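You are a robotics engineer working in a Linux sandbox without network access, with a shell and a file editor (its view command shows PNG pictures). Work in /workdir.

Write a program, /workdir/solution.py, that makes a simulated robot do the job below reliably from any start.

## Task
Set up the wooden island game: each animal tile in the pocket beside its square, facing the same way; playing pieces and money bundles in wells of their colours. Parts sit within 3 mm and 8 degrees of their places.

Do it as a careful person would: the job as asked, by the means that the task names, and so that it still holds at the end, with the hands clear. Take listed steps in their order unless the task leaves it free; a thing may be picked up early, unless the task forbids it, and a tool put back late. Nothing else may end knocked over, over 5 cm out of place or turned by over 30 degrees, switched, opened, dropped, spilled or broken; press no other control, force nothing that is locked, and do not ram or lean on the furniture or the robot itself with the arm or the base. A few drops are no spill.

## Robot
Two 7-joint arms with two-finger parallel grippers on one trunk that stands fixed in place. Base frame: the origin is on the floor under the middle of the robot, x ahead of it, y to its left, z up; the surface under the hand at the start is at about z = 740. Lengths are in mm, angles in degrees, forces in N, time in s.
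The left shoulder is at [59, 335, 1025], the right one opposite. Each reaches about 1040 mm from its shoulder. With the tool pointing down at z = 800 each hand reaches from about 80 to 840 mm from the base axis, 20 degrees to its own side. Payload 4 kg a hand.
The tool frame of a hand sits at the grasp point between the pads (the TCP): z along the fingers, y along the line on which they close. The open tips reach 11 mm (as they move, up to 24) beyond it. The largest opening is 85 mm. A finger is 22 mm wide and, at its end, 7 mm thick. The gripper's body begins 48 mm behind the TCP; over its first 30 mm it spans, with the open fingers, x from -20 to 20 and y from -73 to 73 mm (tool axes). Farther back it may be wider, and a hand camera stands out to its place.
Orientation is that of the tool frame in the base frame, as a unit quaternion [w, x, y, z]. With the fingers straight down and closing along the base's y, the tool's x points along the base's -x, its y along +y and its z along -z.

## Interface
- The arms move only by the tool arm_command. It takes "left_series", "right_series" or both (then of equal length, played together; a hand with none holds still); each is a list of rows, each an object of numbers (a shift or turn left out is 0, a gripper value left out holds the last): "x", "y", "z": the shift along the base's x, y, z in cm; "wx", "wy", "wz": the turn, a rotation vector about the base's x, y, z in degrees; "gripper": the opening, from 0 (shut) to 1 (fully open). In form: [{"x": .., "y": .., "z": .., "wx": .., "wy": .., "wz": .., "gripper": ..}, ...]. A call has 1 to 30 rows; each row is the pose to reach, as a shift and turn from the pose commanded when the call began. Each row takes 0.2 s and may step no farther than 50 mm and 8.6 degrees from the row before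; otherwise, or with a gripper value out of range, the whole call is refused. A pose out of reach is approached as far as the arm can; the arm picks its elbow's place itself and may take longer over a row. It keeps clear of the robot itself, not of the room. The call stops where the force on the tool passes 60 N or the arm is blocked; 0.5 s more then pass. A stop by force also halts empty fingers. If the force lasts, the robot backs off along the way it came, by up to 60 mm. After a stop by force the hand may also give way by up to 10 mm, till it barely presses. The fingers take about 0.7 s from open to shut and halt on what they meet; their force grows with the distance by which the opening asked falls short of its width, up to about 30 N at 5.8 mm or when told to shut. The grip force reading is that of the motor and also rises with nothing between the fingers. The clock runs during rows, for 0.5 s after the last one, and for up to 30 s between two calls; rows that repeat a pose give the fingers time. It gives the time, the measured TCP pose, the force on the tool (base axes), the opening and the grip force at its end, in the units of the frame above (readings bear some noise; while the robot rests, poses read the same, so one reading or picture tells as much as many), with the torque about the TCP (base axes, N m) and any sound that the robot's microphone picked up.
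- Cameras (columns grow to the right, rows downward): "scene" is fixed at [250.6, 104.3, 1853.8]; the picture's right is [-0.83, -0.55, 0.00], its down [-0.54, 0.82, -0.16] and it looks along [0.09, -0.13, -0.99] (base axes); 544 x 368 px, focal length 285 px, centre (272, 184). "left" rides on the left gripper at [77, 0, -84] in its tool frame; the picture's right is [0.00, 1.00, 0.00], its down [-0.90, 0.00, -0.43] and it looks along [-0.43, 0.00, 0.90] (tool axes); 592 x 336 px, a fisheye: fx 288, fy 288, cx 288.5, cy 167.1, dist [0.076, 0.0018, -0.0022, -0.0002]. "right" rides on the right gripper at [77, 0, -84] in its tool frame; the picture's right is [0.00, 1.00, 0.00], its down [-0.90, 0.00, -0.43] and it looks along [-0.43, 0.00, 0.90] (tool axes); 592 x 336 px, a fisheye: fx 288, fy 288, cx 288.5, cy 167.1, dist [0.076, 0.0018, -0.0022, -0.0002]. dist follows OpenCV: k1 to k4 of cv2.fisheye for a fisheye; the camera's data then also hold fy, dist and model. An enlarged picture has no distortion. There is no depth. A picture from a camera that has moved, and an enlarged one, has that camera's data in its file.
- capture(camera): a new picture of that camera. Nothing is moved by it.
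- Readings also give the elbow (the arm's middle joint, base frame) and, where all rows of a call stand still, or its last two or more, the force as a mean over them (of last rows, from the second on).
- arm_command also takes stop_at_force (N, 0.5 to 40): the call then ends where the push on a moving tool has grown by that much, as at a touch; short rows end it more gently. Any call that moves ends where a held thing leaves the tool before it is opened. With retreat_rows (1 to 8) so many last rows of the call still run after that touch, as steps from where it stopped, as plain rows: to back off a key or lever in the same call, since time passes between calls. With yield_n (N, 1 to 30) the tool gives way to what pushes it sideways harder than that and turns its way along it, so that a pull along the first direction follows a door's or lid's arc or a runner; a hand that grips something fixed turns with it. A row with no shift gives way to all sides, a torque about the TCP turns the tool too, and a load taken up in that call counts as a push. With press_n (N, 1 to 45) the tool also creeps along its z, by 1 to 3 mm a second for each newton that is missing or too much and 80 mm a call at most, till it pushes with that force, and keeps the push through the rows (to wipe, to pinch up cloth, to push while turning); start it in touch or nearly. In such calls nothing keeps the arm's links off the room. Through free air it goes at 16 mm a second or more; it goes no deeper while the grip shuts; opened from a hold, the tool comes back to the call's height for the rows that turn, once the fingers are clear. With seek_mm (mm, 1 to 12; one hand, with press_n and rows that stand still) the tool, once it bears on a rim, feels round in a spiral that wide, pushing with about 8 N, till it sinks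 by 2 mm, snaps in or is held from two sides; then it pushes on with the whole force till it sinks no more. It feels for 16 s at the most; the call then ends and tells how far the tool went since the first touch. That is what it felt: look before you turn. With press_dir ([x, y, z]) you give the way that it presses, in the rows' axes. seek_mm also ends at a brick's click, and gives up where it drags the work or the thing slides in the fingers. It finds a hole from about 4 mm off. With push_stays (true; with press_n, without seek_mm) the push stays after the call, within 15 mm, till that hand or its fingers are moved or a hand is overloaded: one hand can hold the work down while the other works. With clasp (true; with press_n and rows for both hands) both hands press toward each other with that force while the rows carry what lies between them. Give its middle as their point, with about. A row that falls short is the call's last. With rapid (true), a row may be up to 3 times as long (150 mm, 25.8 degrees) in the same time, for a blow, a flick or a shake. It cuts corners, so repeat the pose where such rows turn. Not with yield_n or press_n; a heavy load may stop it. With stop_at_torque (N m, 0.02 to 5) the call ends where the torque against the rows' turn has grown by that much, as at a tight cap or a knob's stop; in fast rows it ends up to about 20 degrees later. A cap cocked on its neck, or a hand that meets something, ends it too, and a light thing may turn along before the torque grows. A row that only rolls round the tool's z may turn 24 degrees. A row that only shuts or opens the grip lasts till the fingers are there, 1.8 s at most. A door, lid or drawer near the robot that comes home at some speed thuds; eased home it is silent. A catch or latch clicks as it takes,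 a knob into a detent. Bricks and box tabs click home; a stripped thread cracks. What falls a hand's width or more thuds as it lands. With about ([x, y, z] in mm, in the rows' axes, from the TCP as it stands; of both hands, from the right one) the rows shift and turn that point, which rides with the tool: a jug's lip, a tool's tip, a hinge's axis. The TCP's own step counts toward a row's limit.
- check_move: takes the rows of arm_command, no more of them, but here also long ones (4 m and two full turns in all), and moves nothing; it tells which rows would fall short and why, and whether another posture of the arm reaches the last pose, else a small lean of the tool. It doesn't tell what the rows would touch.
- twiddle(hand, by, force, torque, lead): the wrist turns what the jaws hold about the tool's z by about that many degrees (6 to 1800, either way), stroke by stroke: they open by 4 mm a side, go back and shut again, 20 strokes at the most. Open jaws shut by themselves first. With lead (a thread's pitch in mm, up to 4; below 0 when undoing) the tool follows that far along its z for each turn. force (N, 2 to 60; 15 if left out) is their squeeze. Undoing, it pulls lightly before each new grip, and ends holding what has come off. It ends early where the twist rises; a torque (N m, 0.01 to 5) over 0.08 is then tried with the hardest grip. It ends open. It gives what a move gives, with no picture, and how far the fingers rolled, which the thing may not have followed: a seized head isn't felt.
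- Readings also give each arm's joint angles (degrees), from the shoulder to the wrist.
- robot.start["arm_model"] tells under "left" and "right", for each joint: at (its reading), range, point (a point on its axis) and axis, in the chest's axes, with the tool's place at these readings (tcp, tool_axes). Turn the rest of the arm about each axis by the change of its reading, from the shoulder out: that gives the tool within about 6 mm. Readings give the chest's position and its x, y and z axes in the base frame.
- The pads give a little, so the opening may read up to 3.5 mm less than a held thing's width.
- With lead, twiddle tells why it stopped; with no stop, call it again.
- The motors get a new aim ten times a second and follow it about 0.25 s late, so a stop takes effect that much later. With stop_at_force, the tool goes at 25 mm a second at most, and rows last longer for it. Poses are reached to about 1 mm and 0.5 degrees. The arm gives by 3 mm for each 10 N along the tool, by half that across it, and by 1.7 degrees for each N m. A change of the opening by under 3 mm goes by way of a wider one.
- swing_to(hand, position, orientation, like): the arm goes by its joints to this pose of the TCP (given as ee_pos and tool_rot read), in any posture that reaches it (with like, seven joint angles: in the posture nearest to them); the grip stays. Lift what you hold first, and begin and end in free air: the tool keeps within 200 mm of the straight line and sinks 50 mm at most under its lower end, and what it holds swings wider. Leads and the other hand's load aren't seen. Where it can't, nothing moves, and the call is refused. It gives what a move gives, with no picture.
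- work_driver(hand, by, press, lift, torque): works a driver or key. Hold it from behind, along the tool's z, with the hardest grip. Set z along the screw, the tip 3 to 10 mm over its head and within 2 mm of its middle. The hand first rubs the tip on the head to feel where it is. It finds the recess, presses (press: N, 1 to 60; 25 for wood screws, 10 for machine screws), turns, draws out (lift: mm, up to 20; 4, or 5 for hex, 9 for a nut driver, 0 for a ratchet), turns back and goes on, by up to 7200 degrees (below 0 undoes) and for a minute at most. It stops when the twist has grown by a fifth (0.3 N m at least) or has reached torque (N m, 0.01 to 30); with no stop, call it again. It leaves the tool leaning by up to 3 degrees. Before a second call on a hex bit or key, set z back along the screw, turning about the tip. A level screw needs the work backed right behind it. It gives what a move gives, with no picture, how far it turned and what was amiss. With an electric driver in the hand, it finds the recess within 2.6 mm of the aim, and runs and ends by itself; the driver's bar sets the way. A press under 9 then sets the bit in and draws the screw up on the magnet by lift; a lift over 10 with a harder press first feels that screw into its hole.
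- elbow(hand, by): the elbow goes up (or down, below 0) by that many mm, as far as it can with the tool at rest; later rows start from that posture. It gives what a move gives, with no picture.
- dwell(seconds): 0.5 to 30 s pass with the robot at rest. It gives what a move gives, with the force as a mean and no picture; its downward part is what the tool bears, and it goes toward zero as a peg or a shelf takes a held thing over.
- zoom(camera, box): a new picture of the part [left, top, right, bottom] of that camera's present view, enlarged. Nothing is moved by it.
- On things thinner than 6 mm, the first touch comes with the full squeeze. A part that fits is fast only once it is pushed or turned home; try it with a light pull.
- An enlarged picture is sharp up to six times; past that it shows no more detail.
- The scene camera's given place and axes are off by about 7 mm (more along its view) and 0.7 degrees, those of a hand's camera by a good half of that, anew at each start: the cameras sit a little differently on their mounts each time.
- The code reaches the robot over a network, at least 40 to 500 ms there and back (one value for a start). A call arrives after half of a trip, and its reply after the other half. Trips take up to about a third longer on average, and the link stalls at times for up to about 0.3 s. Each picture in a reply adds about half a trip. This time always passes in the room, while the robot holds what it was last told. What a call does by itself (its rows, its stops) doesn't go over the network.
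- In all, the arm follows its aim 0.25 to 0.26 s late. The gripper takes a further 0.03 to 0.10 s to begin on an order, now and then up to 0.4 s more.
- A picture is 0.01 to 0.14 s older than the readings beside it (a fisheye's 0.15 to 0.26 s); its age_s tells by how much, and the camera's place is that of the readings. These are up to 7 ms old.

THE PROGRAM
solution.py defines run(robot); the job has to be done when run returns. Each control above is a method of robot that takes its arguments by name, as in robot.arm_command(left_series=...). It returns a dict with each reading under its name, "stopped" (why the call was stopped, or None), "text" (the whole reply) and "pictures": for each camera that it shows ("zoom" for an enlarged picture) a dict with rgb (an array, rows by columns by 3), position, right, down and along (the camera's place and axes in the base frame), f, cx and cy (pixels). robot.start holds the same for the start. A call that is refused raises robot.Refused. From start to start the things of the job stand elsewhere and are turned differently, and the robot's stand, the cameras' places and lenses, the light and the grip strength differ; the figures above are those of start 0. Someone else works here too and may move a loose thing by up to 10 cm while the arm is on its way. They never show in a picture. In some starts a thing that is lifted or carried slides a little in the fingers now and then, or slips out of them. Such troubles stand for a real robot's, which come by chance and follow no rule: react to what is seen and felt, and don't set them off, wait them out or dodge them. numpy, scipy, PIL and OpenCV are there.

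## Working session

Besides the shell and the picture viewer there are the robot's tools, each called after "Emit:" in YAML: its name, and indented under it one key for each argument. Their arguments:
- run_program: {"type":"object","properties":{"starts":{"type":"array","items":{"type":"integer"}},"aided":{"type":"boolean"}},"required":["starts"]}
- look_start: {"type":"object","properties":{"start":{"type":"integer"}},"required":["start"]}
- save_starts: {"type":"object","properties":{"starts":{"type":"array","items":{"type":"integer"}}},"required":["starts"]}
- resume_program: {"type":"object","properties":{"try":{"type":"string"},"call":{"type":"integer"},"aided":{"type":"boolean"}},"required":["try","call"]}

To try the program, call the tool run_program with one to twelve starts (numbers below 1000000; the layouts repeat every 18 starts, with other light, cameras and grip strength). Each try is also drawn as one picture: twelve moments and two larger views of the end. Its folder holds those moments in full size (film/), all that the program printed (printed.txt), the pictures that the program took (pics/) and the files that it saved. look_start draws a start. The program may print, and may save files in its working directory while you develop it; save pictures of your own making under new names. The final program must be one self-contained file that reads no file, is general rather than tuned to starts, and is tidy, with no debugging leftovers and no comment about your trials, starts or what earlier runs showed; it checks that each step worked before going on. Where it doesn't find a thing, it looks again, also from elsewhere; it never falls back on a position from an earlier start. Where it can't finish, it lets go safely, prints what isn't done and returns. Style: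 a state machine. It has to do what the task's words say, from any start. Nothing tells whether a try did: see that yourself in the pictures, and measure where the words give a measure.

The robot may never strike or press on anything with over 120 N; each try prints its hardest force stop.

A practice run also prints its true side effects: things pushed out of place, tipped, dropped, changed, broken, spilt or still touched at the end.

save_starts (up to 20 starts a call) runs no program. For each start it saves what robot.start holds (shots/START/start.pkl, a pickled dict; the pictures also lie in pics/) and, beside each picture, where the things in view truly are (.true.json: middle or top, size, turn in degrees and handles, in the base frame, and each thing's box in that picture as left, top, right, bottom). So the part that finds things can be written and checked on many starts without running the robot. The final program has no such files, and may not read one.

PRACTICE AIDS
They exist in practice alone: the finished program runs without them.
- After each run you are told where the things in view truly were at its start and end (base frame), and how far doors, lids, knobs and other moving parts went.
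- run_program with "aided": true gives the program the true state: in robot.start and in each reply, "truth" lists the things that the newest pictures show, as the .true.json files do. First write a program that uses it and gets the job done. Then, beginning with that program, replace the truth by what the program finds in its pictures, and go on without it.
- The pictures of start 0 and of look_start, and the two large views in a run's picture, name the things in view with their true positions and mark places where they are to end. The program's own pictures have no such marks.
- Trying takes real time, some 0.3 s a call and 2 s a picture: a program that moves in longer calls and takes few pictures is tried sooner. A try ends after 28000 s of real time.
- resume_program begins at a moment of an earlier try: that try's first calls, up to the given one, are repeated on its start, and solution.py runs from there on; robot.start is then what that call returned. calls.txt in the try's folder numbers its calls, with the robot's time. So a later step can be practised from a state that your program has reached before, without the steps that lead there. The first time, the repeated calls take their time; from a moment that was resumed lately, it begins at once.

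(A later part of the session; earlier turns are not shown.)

View /tmp/a.png

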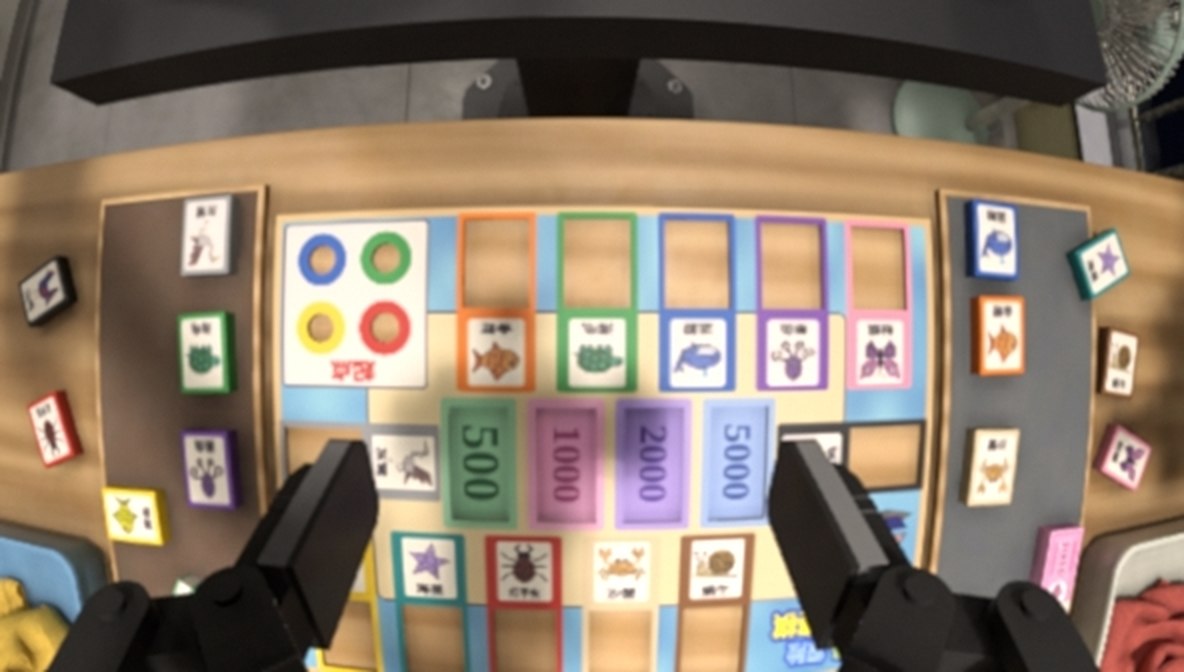

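View /tmp/b.png

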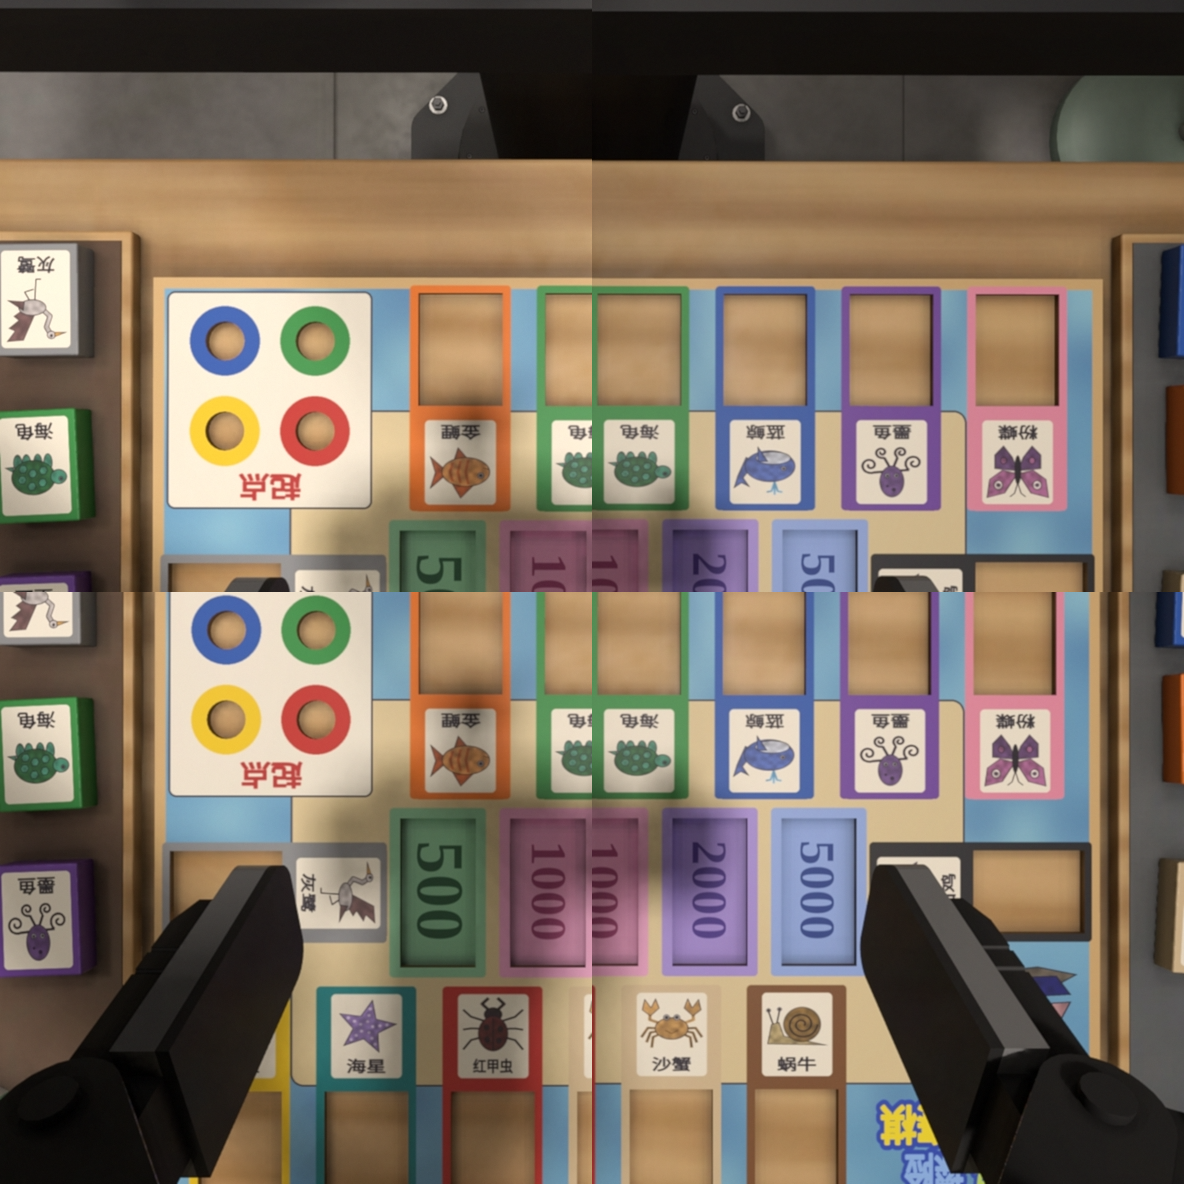

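View /tmp/c.png

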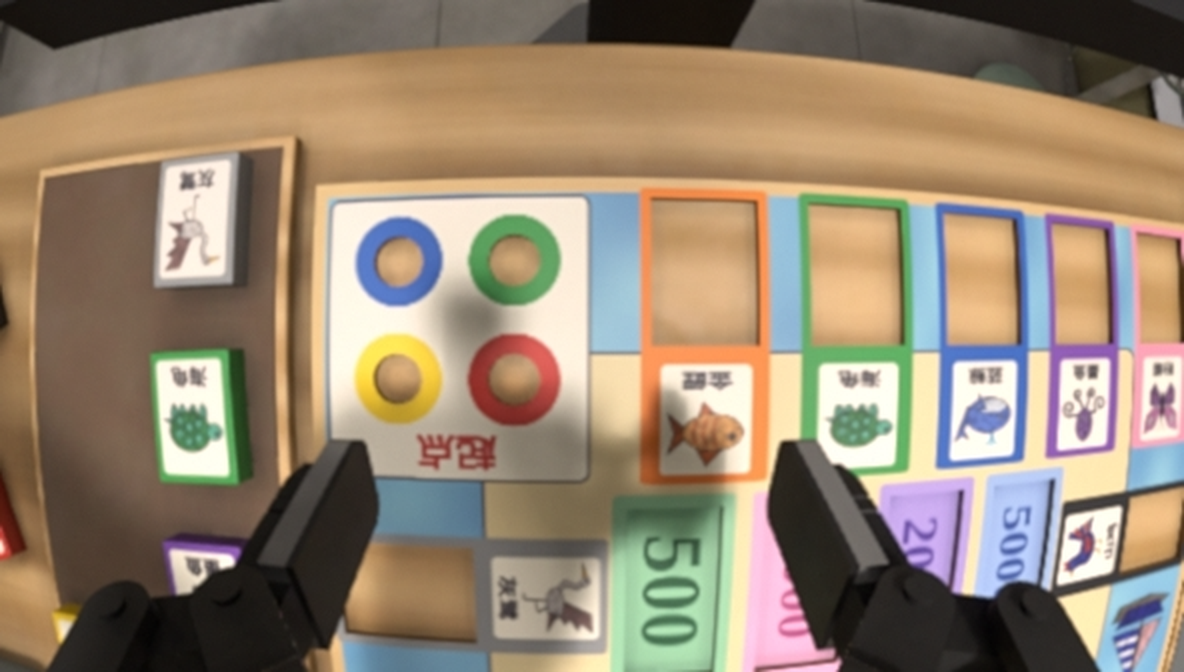

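```bash
cd /workdir; mkdir -p dev; cat > dev/cam.py <<'EOF'
import numpy as np, cv2, pickle, json
def project(pic, P):
    P=np.asarray(P,float)
    d=P-np.asarray(pic['position'])
    x=d@np.asarray(pic['right']); y=d@np.asarray(pic['down']); z=d@np.asarray(pic['along'])
    if pic.get('model')=='fisheye':
        r=np.hypot(x,y)+1e-9; th=np.arctan2(r,z); k=pic['dist']; t2=th*th
        td=th*(1+t2*(k[0]+t2*(k[1]+t2*(k[2]+t2*k[3]))))
        return np.stack([pic['cx']+pic['f']*td*x/r, pic['cy']+pic['fy']*td*y/r],-1)
    return np.stack([pic['cx']+pic['f']*x/z, pic['cy']+pic['f']*y/z],-1)
def ortho(pic,x0,x1,y0,y1,z,s):
    # rows: x growing downward ; columns: y growing right
    X,Y=np.meshgrid(np.arange(x0,x1,1/s),np.arange(y0,y1,1/s),indexing='ij')
    uv=project(pic,np.stack([X,Y,np.full_like(X,z)],-1)).astype(np.float32)
    return cv2.remap(pic['rgb'],uv[...,0],uv[...,1],cv2.INTER_CUBIC)
def load(path):
    p=json.load(open(path+'.json')); p={k:(np.array(v) if isinstance(v,list) else v) for k,v in p.items()}
    p['rgb']=cv2.imread(path+'.png')[...,::-1].copy(); return p
def start(i): return pickle.load(open(f'/workdir/shots/{i}/start.pkl','rb'))
def save(n,im): cv2.imwrite(n,np.ascontiguousarray(im[...,::-1]))
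EOF
cd dev; python3 -c "
from cam import *
for part in range(3):
    ims=[]
    for i in range(part*6,part*6+6):
        s=start(i); im=ortho(s['pictures']['scene'],150,950,-700,700,750,0.55)
        cv2.putText(im,str(i),(5,20),0,0.7,(255,255,0),2); ims.append(im)
    save(f'/tmp/m{part}.png',np.vstack([np.hstack(ims[i:i+2]) for i in (0,2,4)]))
for i in range(18):
    s=start(i); print(i,s['left_ee_pos'],s['right_ee_pos'],s['left_tool_rot'],s['right_tool_rot'],s['chest position'],s['pictures']['scene']['position'],s['pictures']['scene']['f'],s['pictures']['scene']['rgb'].shape,[(s['pictures'][h]['f'],s['pictures'][h].get('model'),s['pictures'][h]['rgb'].shape) for h in ('left','right')])
"
```

```text
0 [474.4, 264.9, 1061.0] [508.4, -192.2, 1024.0] [0.0, 0.0, 1.0, 0.0] [0.0, 0.0, 1.0, 0.0] [-0.0, -0.1, 1024.7] [ 250.6  104.3 1853.8] 284.8 (368, 544, 3) [(288.0, 'fisheye', (336, 592, 3)), (288.0, 'fisheye', (336, 592, 3))]
1 [441.3, 317.1, 1068.1] [376.0, -13.6, 1063.2] [0.001, 0.0, 1.0, 0.0] [0.0, 0.0, 1.0, 0.0] [-0.1, -0.0, 1024.9] [ 712.7  228.6 1868.2] 388.5 (368, 544, 3) [(288.0, 'fisheye', (336, 592, 3)), (288.0, 'fisheye', (336, 592, 3))]
2 [508.9, 190.2, 1019.0] [517.1, -167.4, 986.3] [0.0, -0.001, 1.0, 0.0] [0.0, 0.0, 1.0, 0.0] [0.0, -0.0, 1024.9] [ 459.7 -230.4 2217.1] 421.7 (368, 544, 3) [(288.0, 'fisheye', (336, 592, 3)), (288.0, 'fisheye', (336, 592, 3))]
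3 [497.0, 321.7, 1005.9] [529.8, -120.5, 987.9] [0.0, -0.001, 1.0, 0.0] [0.0, 0.0, 1.0, 0.0] [-0.0, -0.1, 1024.8] [ 567.2 -273.  1868.6] 337.6 (368, 544, 3) [(288.0, 'fisheye', (336, 592, 3)), (288.0, 'fisheye', (336, 592, 3))]
4 [497.5, 219.1, 1007.6] [449.2, -98.2, 1058.9] [0.0, 0.0, 1.0, 0.0] [0.0, 0.0, 1.0, 0.0] [-0.0, 0.0, 1024.8] [ 797.1 -297.7 2194.9] 505.5 (368, 544, 3) [(288.0, 'fisheye', (336, 592, 3)), (288.0, 'fisheye', (336, 592, 3))]
5 [488.8, 237.7, 1012.5] [509.7, -189.2, 987.3] [0.0, -0.001, 1.0, 0.0] [0.001, 0.0, 1.0, 0.0] [0.1, -0.1, 1024.6] [ 278.3    2.3 1910.5] 468.5 (368, 544, 3) [(288.0, 'fisheye', (336, 592, 3)), (288.0, 'fisheye', (336, 592, 3))]
6 [493.8, 227.1, 1014.5] [522.6, -148.5, 982.0] [0.0, 0.0, 1.0, 0.0] [0.0, -0.001, 1.0, -0.001] [-0.1, -0.1, 1024.9] [ 360.2 -291.7 1837.1] 389.1 (368, 544, 3) [(288.0, 'fisheye', (336, 592, 3)), (288.0, 'fisheye', (336, 592, 3))]
7 [472.8, 268.3, 1023.2] [433.9, -152.5, 1069.7] [0.0, 0.0, 1.0, 0.001] [0.0, 0.0, 1.0, 0.0] [0.0, -0.1, 1024.9] [  93.9  -22.  1932.8] 505.5 (368, 544, 3) [(288.0, 'fisheye', (336, 592, 3)), (288.0, 'fisheye', (336, 592, 3))]
8 [474.3, 489.5, 1045.4] [375.4, -23.3, 1064.0] [0.0, 0.0, 1.0, 0.0] [0.001, 0.0, 1.0, 0.0] [-0.1, 0.1, 1024.8] [ 633.5 -195.1 1910.8] 344.3 (368, 544, 3) [(288.0, 'fisheye', (336, 592, 3)), (288.0, 'fisheye', (336, 592, 3))]
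9 [531.0, 115.6, 994.0] [480.8, -253.7, 1065.8] [0.0, 0.0, 1.0, 0.0] [0.001, 0.0, 1.0, 0.0] [-0.1, -0.1, 1024.9] [ 280.4  -66.5 1886. ] 463.3 (368, 544, 3) [(288.0, 'fisheye', (336, 592, 3)), (288.0, 'fisheye', (336, 592, 3))]
10 [490.3, 234.8, 997.5] [526.1, -134.5, 1005.5] [0.0, 0.0, 1.0, 0.0] [0.0, -0.001, 1.0, 0.001] [-0.0, 0.2, 1024.6] [ 536.  -375.5 1836.2] 360.8 (368, 544, 3) [(288.0, 'fisheye', (336, 592, 3)), (288.0, 'fisheye', (336, 592, 3))]
11 [500.3, 212.4, 1015.3] [476.5, -261.4, 1051.6] [0.0, -0.001, 1.0, 0.0] [0.0, 0.0, 1.0, 0.0] [-0.0, -0.0, 1024.8] [ 322.4  -92.1 1936.5] 372.4 (368, 544, 3) [(288.0, 'fisheye', (336, 592, 3)), (288.0, 'fisheye', (336, 592, 3))]
12 [498.4, 380.6, 1086.1] [523.0, -147.0, 994.8] [0.0, 0.0, 1.0, 0.0] [0.0, -0.001, 1.0, 0.002] [0.0, -0.1, 1024.9] [ 749.5 -229.1 1802.4] 341.4 (368, 544, 3) [(288.0, 'fisheye', (336, 592, 3)), (288.0, 'fisheye', (336, 592, 3))]
13 [490.7, 390.4, 1001.1] [528.6, -125.8, 1031.1] [0.0, 0.0, 1.0, 0.0] [0.001, 0.0, 1.0, 0.0] [-0.2, 0.0, 1024.8] [ 788.7 -143.2 1862.4] 413.9 (368, 544, 3) [(288.0, 'fisheye', (336, 592, 3)), (288.0, 'fisheye', (336, 592, 3))]
14 [499.1, 362.7, 1030.8] [531.4, -113.8, 981.8] [0.0, 0.0, 1.0, 0.0] [0.0, 0.0, 1.0, 0.0] [-0.0, 0.1, 1024.7] [ 780.2  -82.1 1832.1] 398.3 (368, 544, 3) [(288.0, 'fisheye', (336, 592, 3)), (288.0, 'fisheye', (336, 592, 3))]
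15 [491.2, 231.7, 1004.8] [511.7, -182.4, 1046.4] [0.0, -0.001, 1.0, -0.001] [0.0, 0.0, 1.0, 0.0] [-0.0, -0.0, 1024.8] [ 238.1   82.7 1881.2] 295.8 (368, 544, 3) [(288.0, 'fisheye', (336, 592, 3)), (288.0, 'fisheye', (336, 592, 3))]
16 [461.6, 594.1, 1041.8] [375.7, 14.7, 1067.7] [0.0, 0.0, 1.0, 0.0] [0.0, 0.0, 1.0, 0.0] [-0.1, 0.1, 1024.8] [ 718.   189.9 1836.4] 446.8 (368, 544, 3) [(288.0, 'fisheye', (336, 592, 3)), (288.0, 'fisheye', (336, 592, 3))]
17 [552.2, 296.9, 979.2] [442.2, -126.2, 1038.0] [0.0, 0.0, 1.0, 0.0] [0.0, 0.0, 1.0, 0.0] [-0.0, 0.0, 1024.8] [  62.2   -2.9 1887.4] 471.8 (368, 544, 3) [(288.0, 'fisheye', (336, 592, 3)), (288.0, 'fisheye', (336, 592, 3))]
```

View /tmp/m0.png

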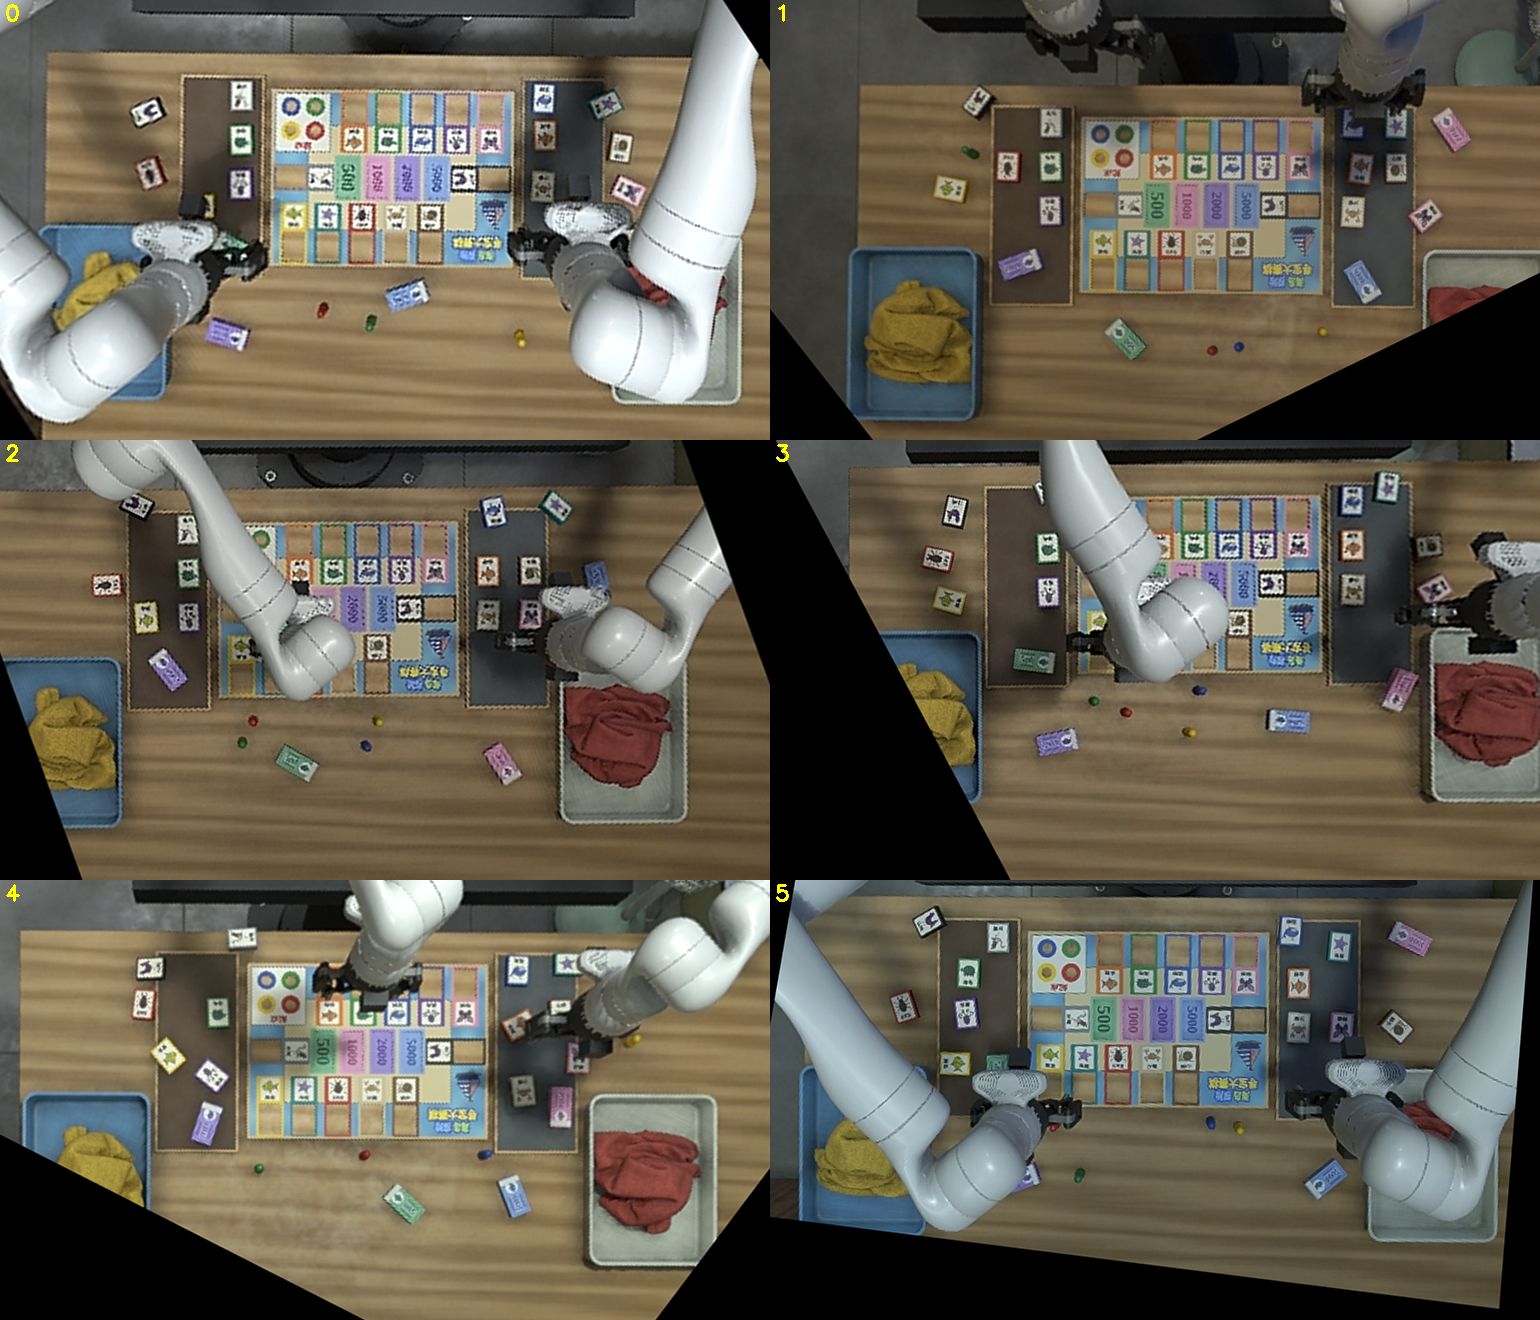

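View /tmp/m1.png

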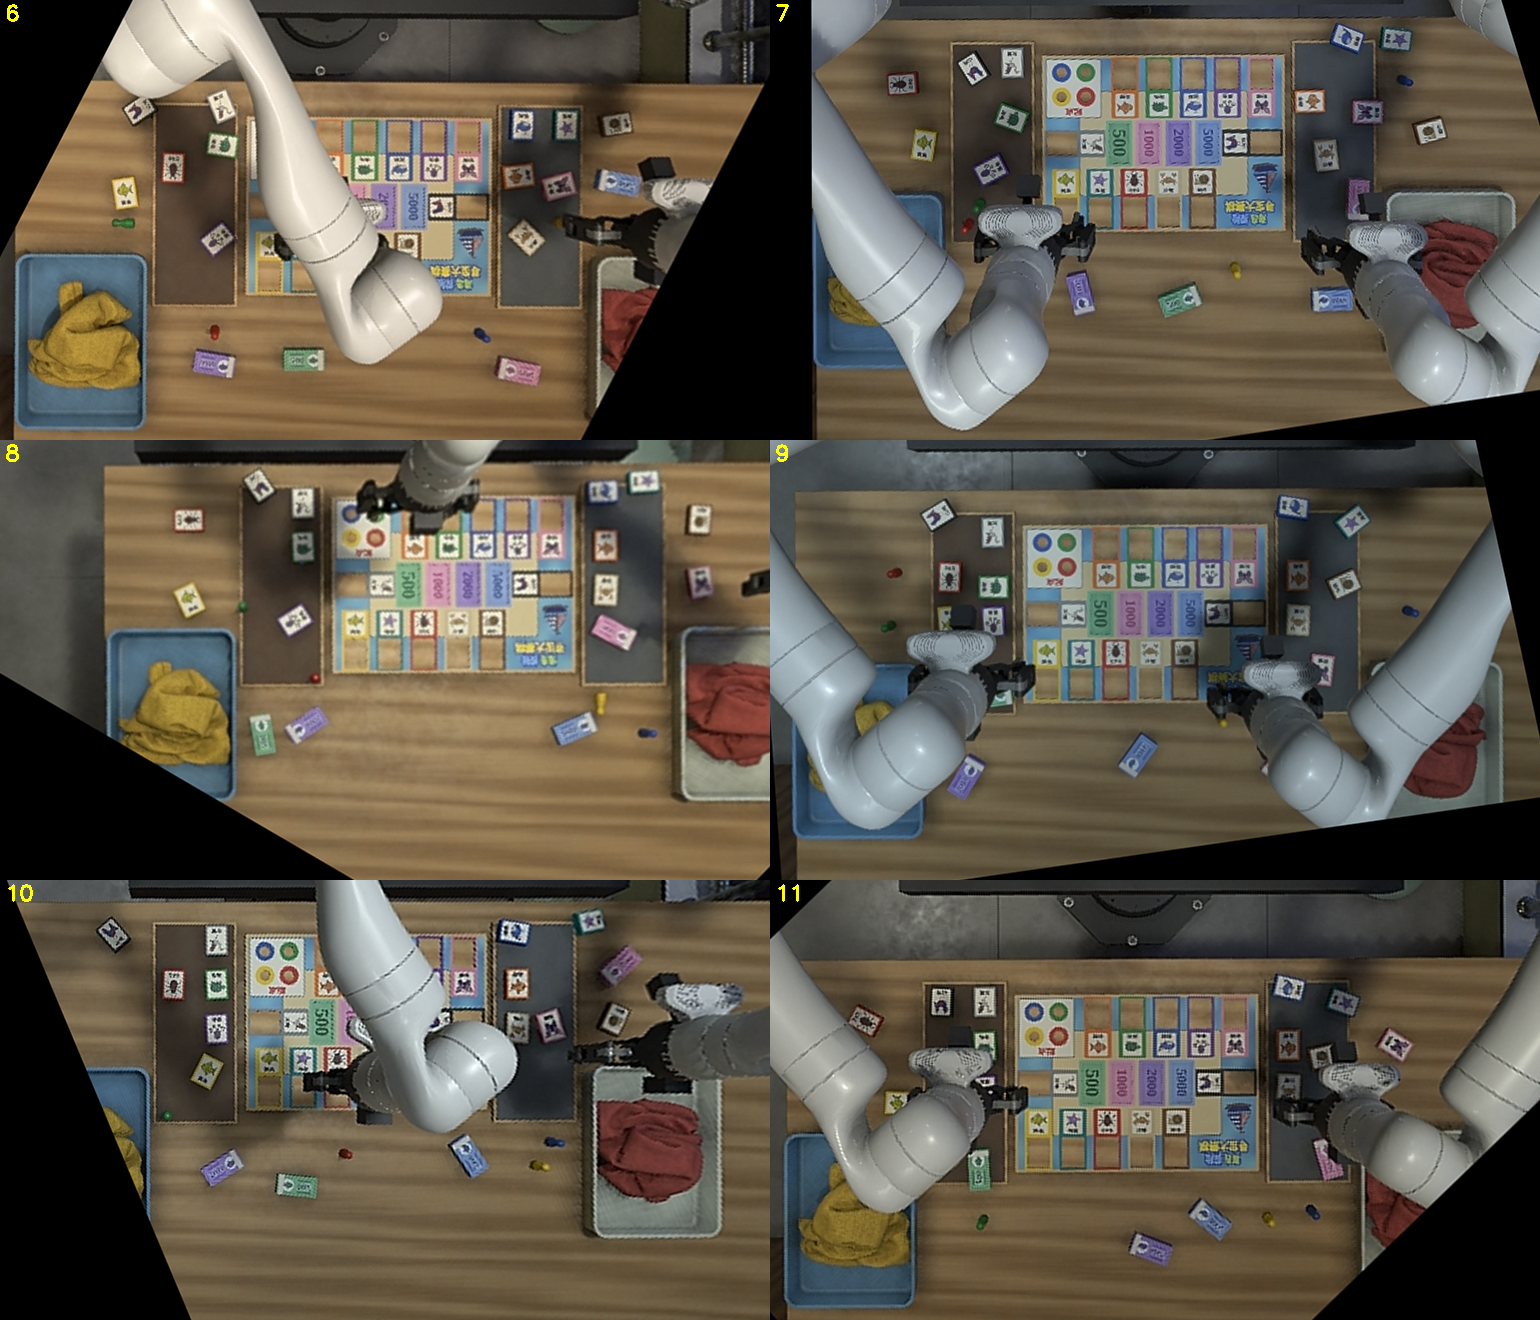

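View /tmp/m2.png

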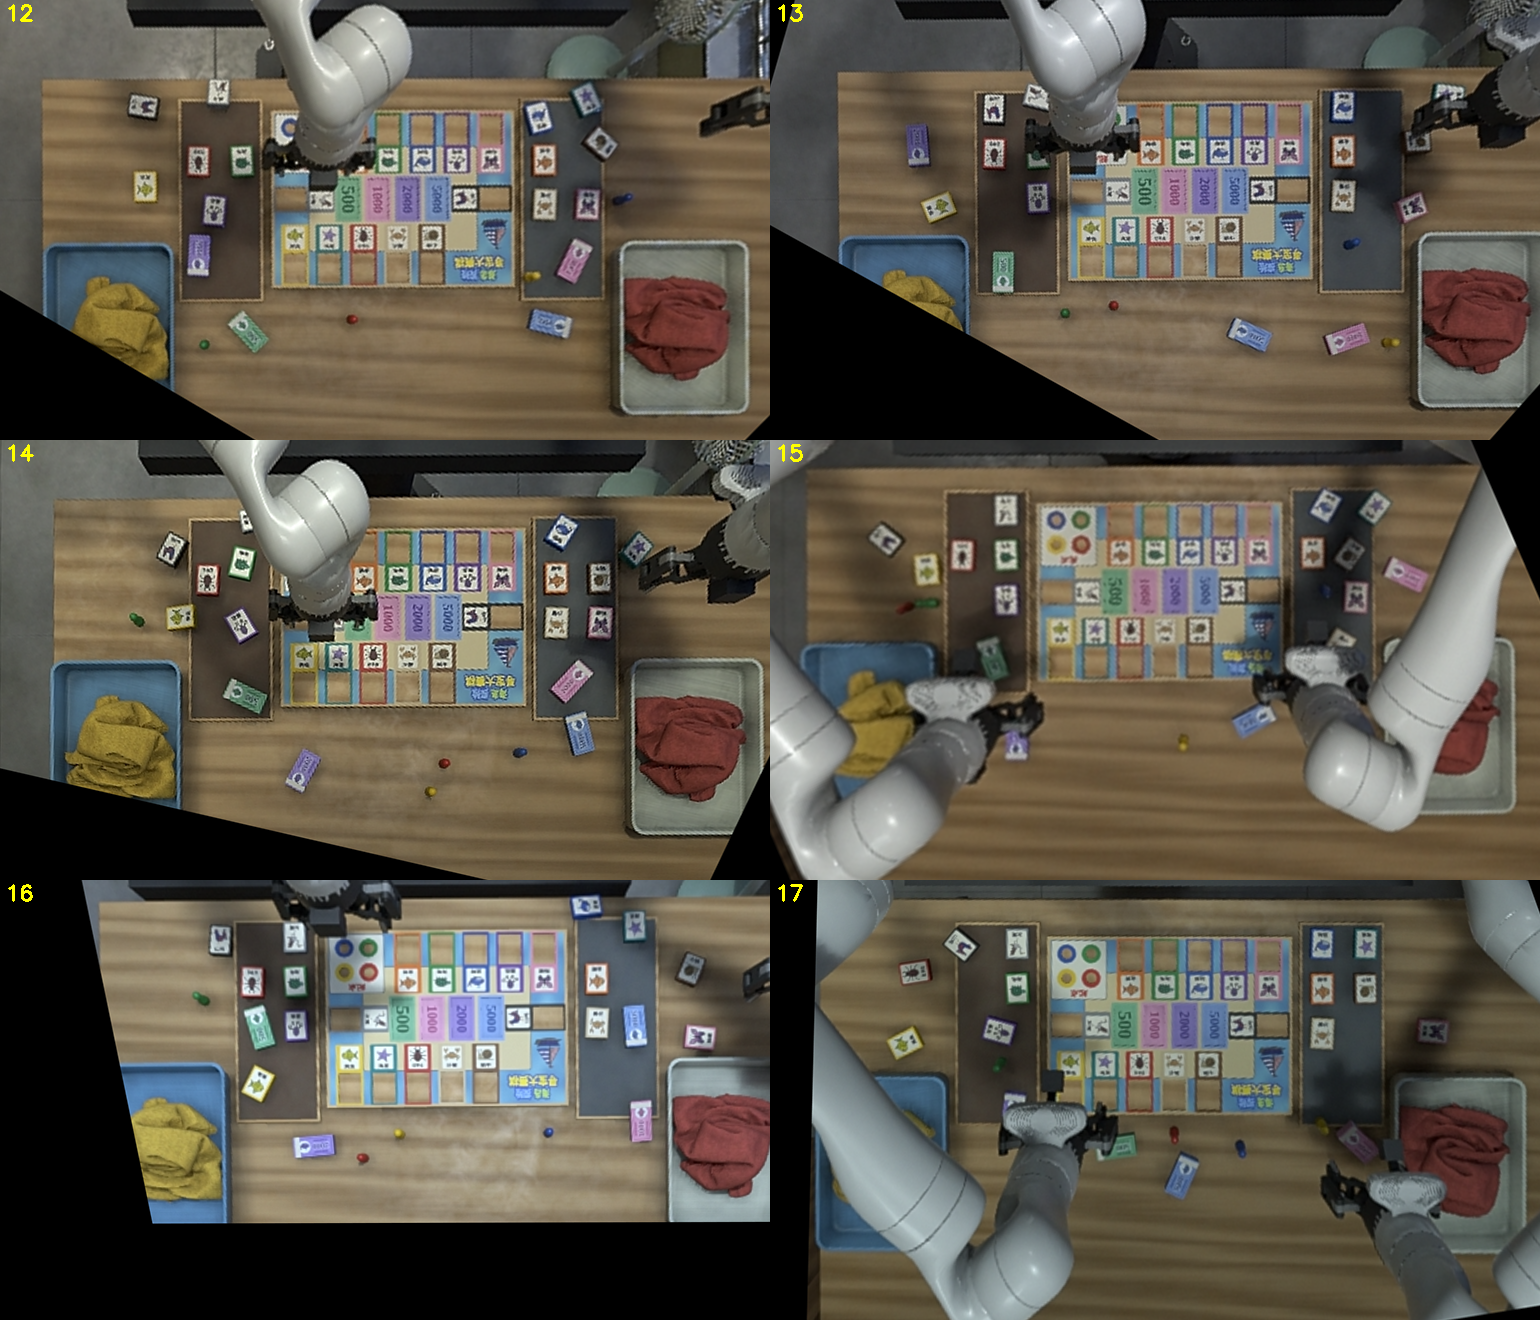

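```bash
cd /workdir; python3 -c "
import json,numpy as np
for i in range(18):
    T={}
    for c in ('scene','left','right'):
        for t in json.load(open(f'shots/{i}/pics/000_{c}.true.json'))['things']: T[t['name']]=t
    print(i,len(T), [n for n in T if 'tile' not in n and 'piece' not in n])
    for n,t in T.items():
        if t['tilt']>0 or ('tile' in n and t['centre'][2] not in (746,747,755)) or ('piece' in n and t['centre'][2] not in (760,769)): print('    ',n,t['centre'],t['yaw'],t['tilt'],t['foot_top_z'])
"
```

```text
0 16 []
1 16 []
     pink moth tile [530.0, 474.0, 753.0] -142.0 11 [740.0, 766.0]
     black hen tile [326.0, -340.0, 751.0] 53.0 14 [740.0, 762.0]
2 16 []
     teal starfish tile [279.0, 321.0, 753.0] 142.0 15 [740.0, 767.0]
     black hen tile [271.0, -446.0, 754.0] 152.0 15 [740.0, 768.0]
3 16 []
     brown snail tile [347.0, 481.0, 752.0] 8.0 11 [740.0, 763.0]
4 16 []
     grey heron tile [259.0, -260.0, 751.0] -176.0 15 [740.0, 762.0]
     red beetle tile [379.0, -439.0, 751.0] 82.0 13 [740.0, 763.0]
     black hen tile [314.0, -426.0, 754.0] 178.0 16 [740.0, 768.0]
5 16 []
     black hen tile [237.0, -431.0, 753.0] 27.0 12 [740.0, 766.0]
6 16 []
     black hen tile [341.0, -442.0, 752.0] -147.0 10 [740.0, 764.0]
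     green playing piece [547.0, -472.0, 748.0] 4.0 94 [734.0, 762.0]
7 16 []
     blue whale tile [224.0, 354.0, 755.0] 156.0 18 [740.0, 770.0]
8 16 []
     yellow playing piece [631.0, 388.0, 748.0] -89.0 94 [736.0, 761.0]
9 16 []
     blue whale tile [274.0, 236.0, 754.0] -11.0 21 [740.0, 769.0]
10 16 []
     teal starfish tile [231.0, 379.0, 752.0] -167.0 12 [740.0, 764.0]
11 16 []
12 16 []
     grey heron tile [322.0, -294.0, 754.0] 88.0 17 [740.0, 768.0]
13 16 []
     pink moth tile [546.0, 467.0, 754.0] 21.0 14 [740.0, 768.0]
     brown snail tile [427.0, 477.0, 752.0] 5.0 12 [740.0, 764.0]
14 16 []
     yellow fish tile [462.0, -380.0, 753.0] -177.0 14 [740.0, 766.0]
     teal starfish tile [342.0, 439.0, 751.0] 49.0 9 [740.0, 762.0]
     black hen tile [338.0, -396.0, 751.0] -121.0 9 [740.0, 762.0]
15 16 []
     green playing piece [432.0, -400.0, 748.0] 1.0 94 [736.0, 761.0]
16 16 []
     blue whale tile [213.0, 376.0, 752.0] -174.0 15 [740.0, 764.0]
17 16 []
```

```bash
cd /workdir; cat > dev/xbase.py <<'EOF'
import numpy as np, cv2, pickle, os
from scipy.spatial.transform import Rotation as Rot
np.set_printoptions(precision=2,suppress=True,linewidth=160)
def quat_R(q): return Rot.from_quat([q[1],q[2],q[3],q[0]]).as_matrix()
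def R_quat(R):
    q=Rot.from_matrix(R).as_quat(); return [float(q[3]),float(q[0]),float(q[1]),float(q[2])]
D=np.diag([-1.,1,-1])
def ori(yaw,pitch=0,roll=0):
    return Rot.from_euler('ZYX',[yaw,pitch,roll],degrees=True).as_matrix()@D
CAM=np.array([77,0,-84.]); CAX=np.array([-0.4312,0,0.9023])
class X:
    def __init__(s,robot):
        s.r=robot; s.st=robot.start; s.log=[]
    def pose(s,h): return np.array(s.st[h+'_ee_pos']),quat_R(s.st[h+'_tool_rot'])
    def move(s,h,p,R,grip=None,hold=1,via=None,step=45,**kw):
        p0,R0=s.pose(h); p=np.array(p,float)
        d=p-p0; w=Rot.from_matrix(R@R0.T).as_rotvec(degrees=True)
        n=int(max(np.linalg.norm(d)/step,np.linalg.norm(w)/8))+1
        rows=[dict(x=d[0]*i/n/10,y=d[1]*i/n/10,z=d[2]*i/n/10,wx=w[0]*i/n,wy=w[1]*i/n,wz=w[2]*i/n) for i in range(1,n+1)]
        rows+=[dict(rows[-1]) for _ in range(hold)]
        if grip is not None:
            for r in rows: r['gripper']=grip/85
        s.st=s.r.arm_command(**{h+'_series':rows[:30]},**kw)
        p1,R1=s.pose(h)
        print('move',h,p,'err',p1-p,Rot.from_matrix(R1@R.T).as_rotvec(degrees=True),'j',s.st[h+'_joint angles'],'F',s.st[h+'_force'],'gap',s.st[h+'_finger_gap'],s.st['stopped'],'t',s.st['time'])
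        return s.st
    def dwell(s,t=0.5):
        s.st=s.r.dwell(seconds=t); return s.st
    def aim(s,h,target,dist,R,**kw):
        cam=np.array(target,float)-dist*(R@CAX)
        return s.move(h,cam-R@CAM,R,**kw)
    def zoom(s,h,box,tag=''):
        r=s.r.zoom(camera=h,box=box); p=r['pictures']['zoom']
        s.log.append(dict(tag=tag,hand=h,box=box,pic=p,st={k:v for k,v in s.st.items() if k not in('pictures','text')},truth=r.get('truth')))
        print('zoom',tag,box,p['f'],p['cx'],p['cy'],p['rgb'].shape,p['position'])
        return p
    def save(s,name):
        pickle.dump(s.log,open(name,'wb'))
EOF
cat > dev/x1.py <<'EOF'
def run(robot):
    x=X(robot); print(os.getcwd())
    x.move('left',[400,500,1061],D)
    print(robot.check_move(right_series=[dict(x=40,z=-25)]))
    print(robot.check_move(right_series=[dict(wz=100)])['text'])
    print(robot.check_move(right_series=[dict(wz=-100)])['text'])
    print(robot.check_move(right_series=[dict(wz=-100),dict(wz=-200),dict(wz=-300)])['text'])
    print(robot.check_move(right_series=[dict(wz=300)])['text'])
    print(robot.check_move(right_series=[dict(x=5)]))
    c=[475,20,750]
    x.aim('right',[540,20,750],400,ori(0,25.5))
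    for i in range(4):
        x.dwell(); print(x.st['right_ee_pos'],x.st['right_tool_rot'],x.st['time'])
    for box in ([0,0,592,336],[120,0,456,336],[120,0,456,200],[240,120,340,220],[260,140,310,190],[0,0,100,100]):
        x.zoom('right',box,'test')
    for yaw in (45,90,135,180):
        x.aim('right',c,300,ori(yaw,25.5),hold=3)
        x.zoom('right',[120,0,456,336],'cal')
    x.aim('right',c,300,ori(180,0),hold=3)
    x.zoom('right',[120,0,456,336],'cal')
    x.aim('right',c,300,ori(180,10,25),hold=3)
    x.zoom('right',[120,0,456,336],'cal')
    x.aim('right',c,300,ori(180,10,-25),hold=3)
    x.zoom('right',[120,0,456,336],'cal')
    for cx in (395,475,555):
        for cy in (-130,-30,70,170):
            x.aim('right',[cx-30,cy,750],220,ori(180,25.5),hold=3)
            x.zoom('right',[180,20,400,240],'board')
    x.aim('right',[690,40,750],180,ori(180,5),hold=3); x.zoom('right',[200,80,380,260],'bundle')
    x.aim('right',[703,-104,760],180,ori(180,0),hold=3); x.zoom('right',[238,117,338,217],'piece')
    x.aim('right',[703,-104,760],180,ori(180,-30),hold=3); x.zoom('right',[238,117,338,217],'piece')
    x.aim('right',[585,-285,760],180,ori(180,25.5),hold=3); x.zoom('right',[200,80,380,260],'bundle')
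    x.aim('right',[395,-253,762],180,ori(180,25.5),hold=3); x.zoom('right',[220,97,360,237],'tile')
    x.aim('right',[395,-253,762],150,ori(180,0),hold=3); x.zoom('right',[220,97,360,237],'tile')
    x.save('x1.pkl')
EOF
cat dev/xbase.py dev/x1.py > solution.py
```

```text
(no output)
```

Emit:
run_program:
  starts: [0]

```text
start 0: the program ran to its end; ended at 34 s after 68 calls; force stops 0; side effects: none; picture: runs/004_start0/film.png
truly, at the start (base frame, mm): pink moth tile middle [483.0, 451.0, 746.0], turned -25.0 degrees; purple squid tile middle [475.0, -253.0, 755.0], turned -88.0 degrees; blue whale tile middle [315.0, 293.0, 755.0], turned -92.0 degrees; green turtle tile middle [395.0, -253.0, 755.0], turned -87.0 degrees; orange carp tile middle [382.0, 296.0, 755.0], turned -90.0 degrees; grey heron tile middle [315.0, -253.0, 755.0], turned -89.0 degrees; yellow fish tile middle [516.0, -328.0, 755.0], turned -178.0 degrees; teal starfish tile middle [326.0, 406.0, 755.0], turned 24.0 degrees; red beetle tile middle [459.0, -422.0, 746.0], turned -69.0 degrees; beige crab tile middle [475.0, 293.0, 755.0], turned -93.0 degrees; brown snail tile middle [404.0, 436.0, 746.0], turned 81.0 degrees; black hen tile middle [348.0, -428.0, 746.0], turned 23.0 degrees; red playing piece middle [703.0, -104.0, 760.0], turned 54.0 degrees; yellow playing piece middle [750.0, 255.0, 760.0], turned 97.0 degrees; green playing piece middle [725.0, -16.0, 760.0], turned -7.0 degrees; blue playing piece middle [592.0, 289.0, 769.0], turned 7.0 degrees
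truly, at the end (base frame, mm): pink moth tile middle [483.0, 451.0, 746.0], turned -25.0 degrees; purple squid tile middle [475.0, -253.0, 755.0], turned -88.0 degrees; blue whale tile middle [315.0, 293.0, 755.0], turned -92.0 degrees; green turtle tile middle [395.0, -253.0, 755.0], turned -87.0 degrees; orange carp tile middle [382.0, 296.0, 755.0], turned -90.0 degrees; grey heron tile middle [315.0, -253.0, 755.0], turned -89.0 degrees; yellow fish tile middle [516.0, -328.0, 755.0], turned -178.0 degrees; teal starfish tile middle [326.0, 406.0, 755.0], turned 24.0 degrees; red beetle tile middle [459.0, -422.0, 746.0], turned -69.0 degrees; beige crab tile middle [475.0, 293.0, 755.0], turned -93.0 degrees; brown snail tile middle [404.0, 436.0, 746.0], turned 81.0 degrees; black hen tile middle [348.0, -428.0, 746.0], turned 23.0 degrees; red playing piece middle [703.0, -104.0, 760.0], turned 54.0 degrees; yellow playing piece middle [750.0, 255.0, 760.0], turned 97.0 degrees; green playing piece middle [725.0, -16.0, 760.0], turned -7.0 degrees; blue playing piece middle [592.0, 289.0, 769.0], turned 7.0 degrees
F [-0.2, 0.0, -0.8] gap 85.4 None t 26.4
zoom board [180, 20, 400, 240] 693.0 291.5 401.1 (592, 592, 3) [ 456.5  -61.4 1063.2]
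move right [491.83 -30.   861.04] err [-18.23  16.8   98.16] [  11.45    2.57 -101.15] j [16.9, 67.5, -91.1, 64.0, 73.4, 117.2, 175.6] F [-0.1, 0.0, -0.7] gap 85.4 None t 27.2
zoom board [180, 20, 400, 240] 693.0 291.5 401.1 (592, 592, 3) [ 455.4  -61.1 1061. ]
move right [491.83  70.   861.04] err [-18.73 -82.5   97.36] [  12.15    2.52 -100.6 ] j [16.6, 67.4, -91.3, 64.9, 73.6, 116.7, 175.4] F [-0.8, 0.1, -0.1] gap 85.4 None t 28.1
zoom board [180, 20, 400, 240] 693.0 291.5 401.1 (592, 592, 3) [ 454.7  -61.2 1059.8]
move right [491.83 170.   861.04] err [ -19.23 -181.8    96.26] [  11.93    2.63 -100.14] j [16.8, 68.1, -92.4, 65.2, 74.6, 117.3, 175.4] F [0.3, 1.3, 0.8] gap 85.4 None t 29.0
zoom board [180, 20, 400, 240] 693.0 291.5 401.1 (592, 592, 3) [ 454.3  -60.2 1058.5]
move right [683.78  40.   828.17] err [-211.28  -51.9   128.23] [  -5.97  -12.37 -100.44] j [16.7, 68.1, -92.4, 65.4, 74.7, 117.2, 175.7] F [0.2, 0.9, -0.2] gap 85.4 None t 29.9
zoom bundle [200, 80, 380, 260] 897.7 290.6 285.8 (592, 592, 3) [ 454.9  -60.6 1057.8]
move right [ 703.62 -104.    838.41] err [-231.12   90.8   116.69] [ -9.84 -16.01 -99.97] j [16.2, 68.1, -92.5, 66.4, 74.7, 116.7, 175.6] F [-0.1, -0.3, 0.4] gap 85.4 None t 30.7
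zoom piece [238, 117, 338, 217] 1677.3 298.8 296.5 (592, 592, 3) [ 454.7  -62.5 1056.3]
move right [ 742.74 -104.    827.6 ] err [-270.54   90.6   126.7 ] [-36.41 -37.69 -96.  ] j [16.3, 68.9, -93.7, 66.5, 75.7, 117.6, 175.2] F [-0.3, 0.1, -0.3] gap 85.4 None t 31.6
zoom piece [238, 117, 338, 217] 1677.3 298.8 296.5 (592, 592, 3) [ 454.2  -62.6 1055.3]
move right [ 551.8  -285.    831.04] err [-80.2  268.7  120.96] [ 12.86   2.71 -98.13] j [15.5, 68.8, -93.9, 68.3, 75.7, 116.9, 175.2] F [0.3, 0.1, 0.3] gap 85.4 None t 32.5
zoom bundle [200, 80, 380, 260] 897.7 290.6 285.8 (592, 592, 3) [ 453.8  -66.2 1053.2]
move right [ 361.8  -253.    833.04] err [107.   231.9  116.46] [ 12.8    2.76 -96.48] j [14.6, 69.5, -95.4, 70.7, 76.6, 117.3, 175.3] F [-0.3, -0.4, -0.7] gap 85.4 None t 33.4
zoom tile [220, 97, 360, 237] 1179.9 289.2 296.1 (592, 592, 3) [ 452.6  -71.8 1050.4]
move right [ 382.68 -253.    813.35] err [ 83.42 228.1  133.55] [ -8.71 -16.25 -96.56] j [13.9, 69.6, -95.6, 72.4, 76.3, 116.9, 175.2] F [-0.3, -0.1, -0.4] gap 85.4 None t 34.2
zoom tile [220, 97, 360, 237] 1179.9 289.2 296.1 (592, 592, 3) [ 450.4  -75.7 1047.5]
```

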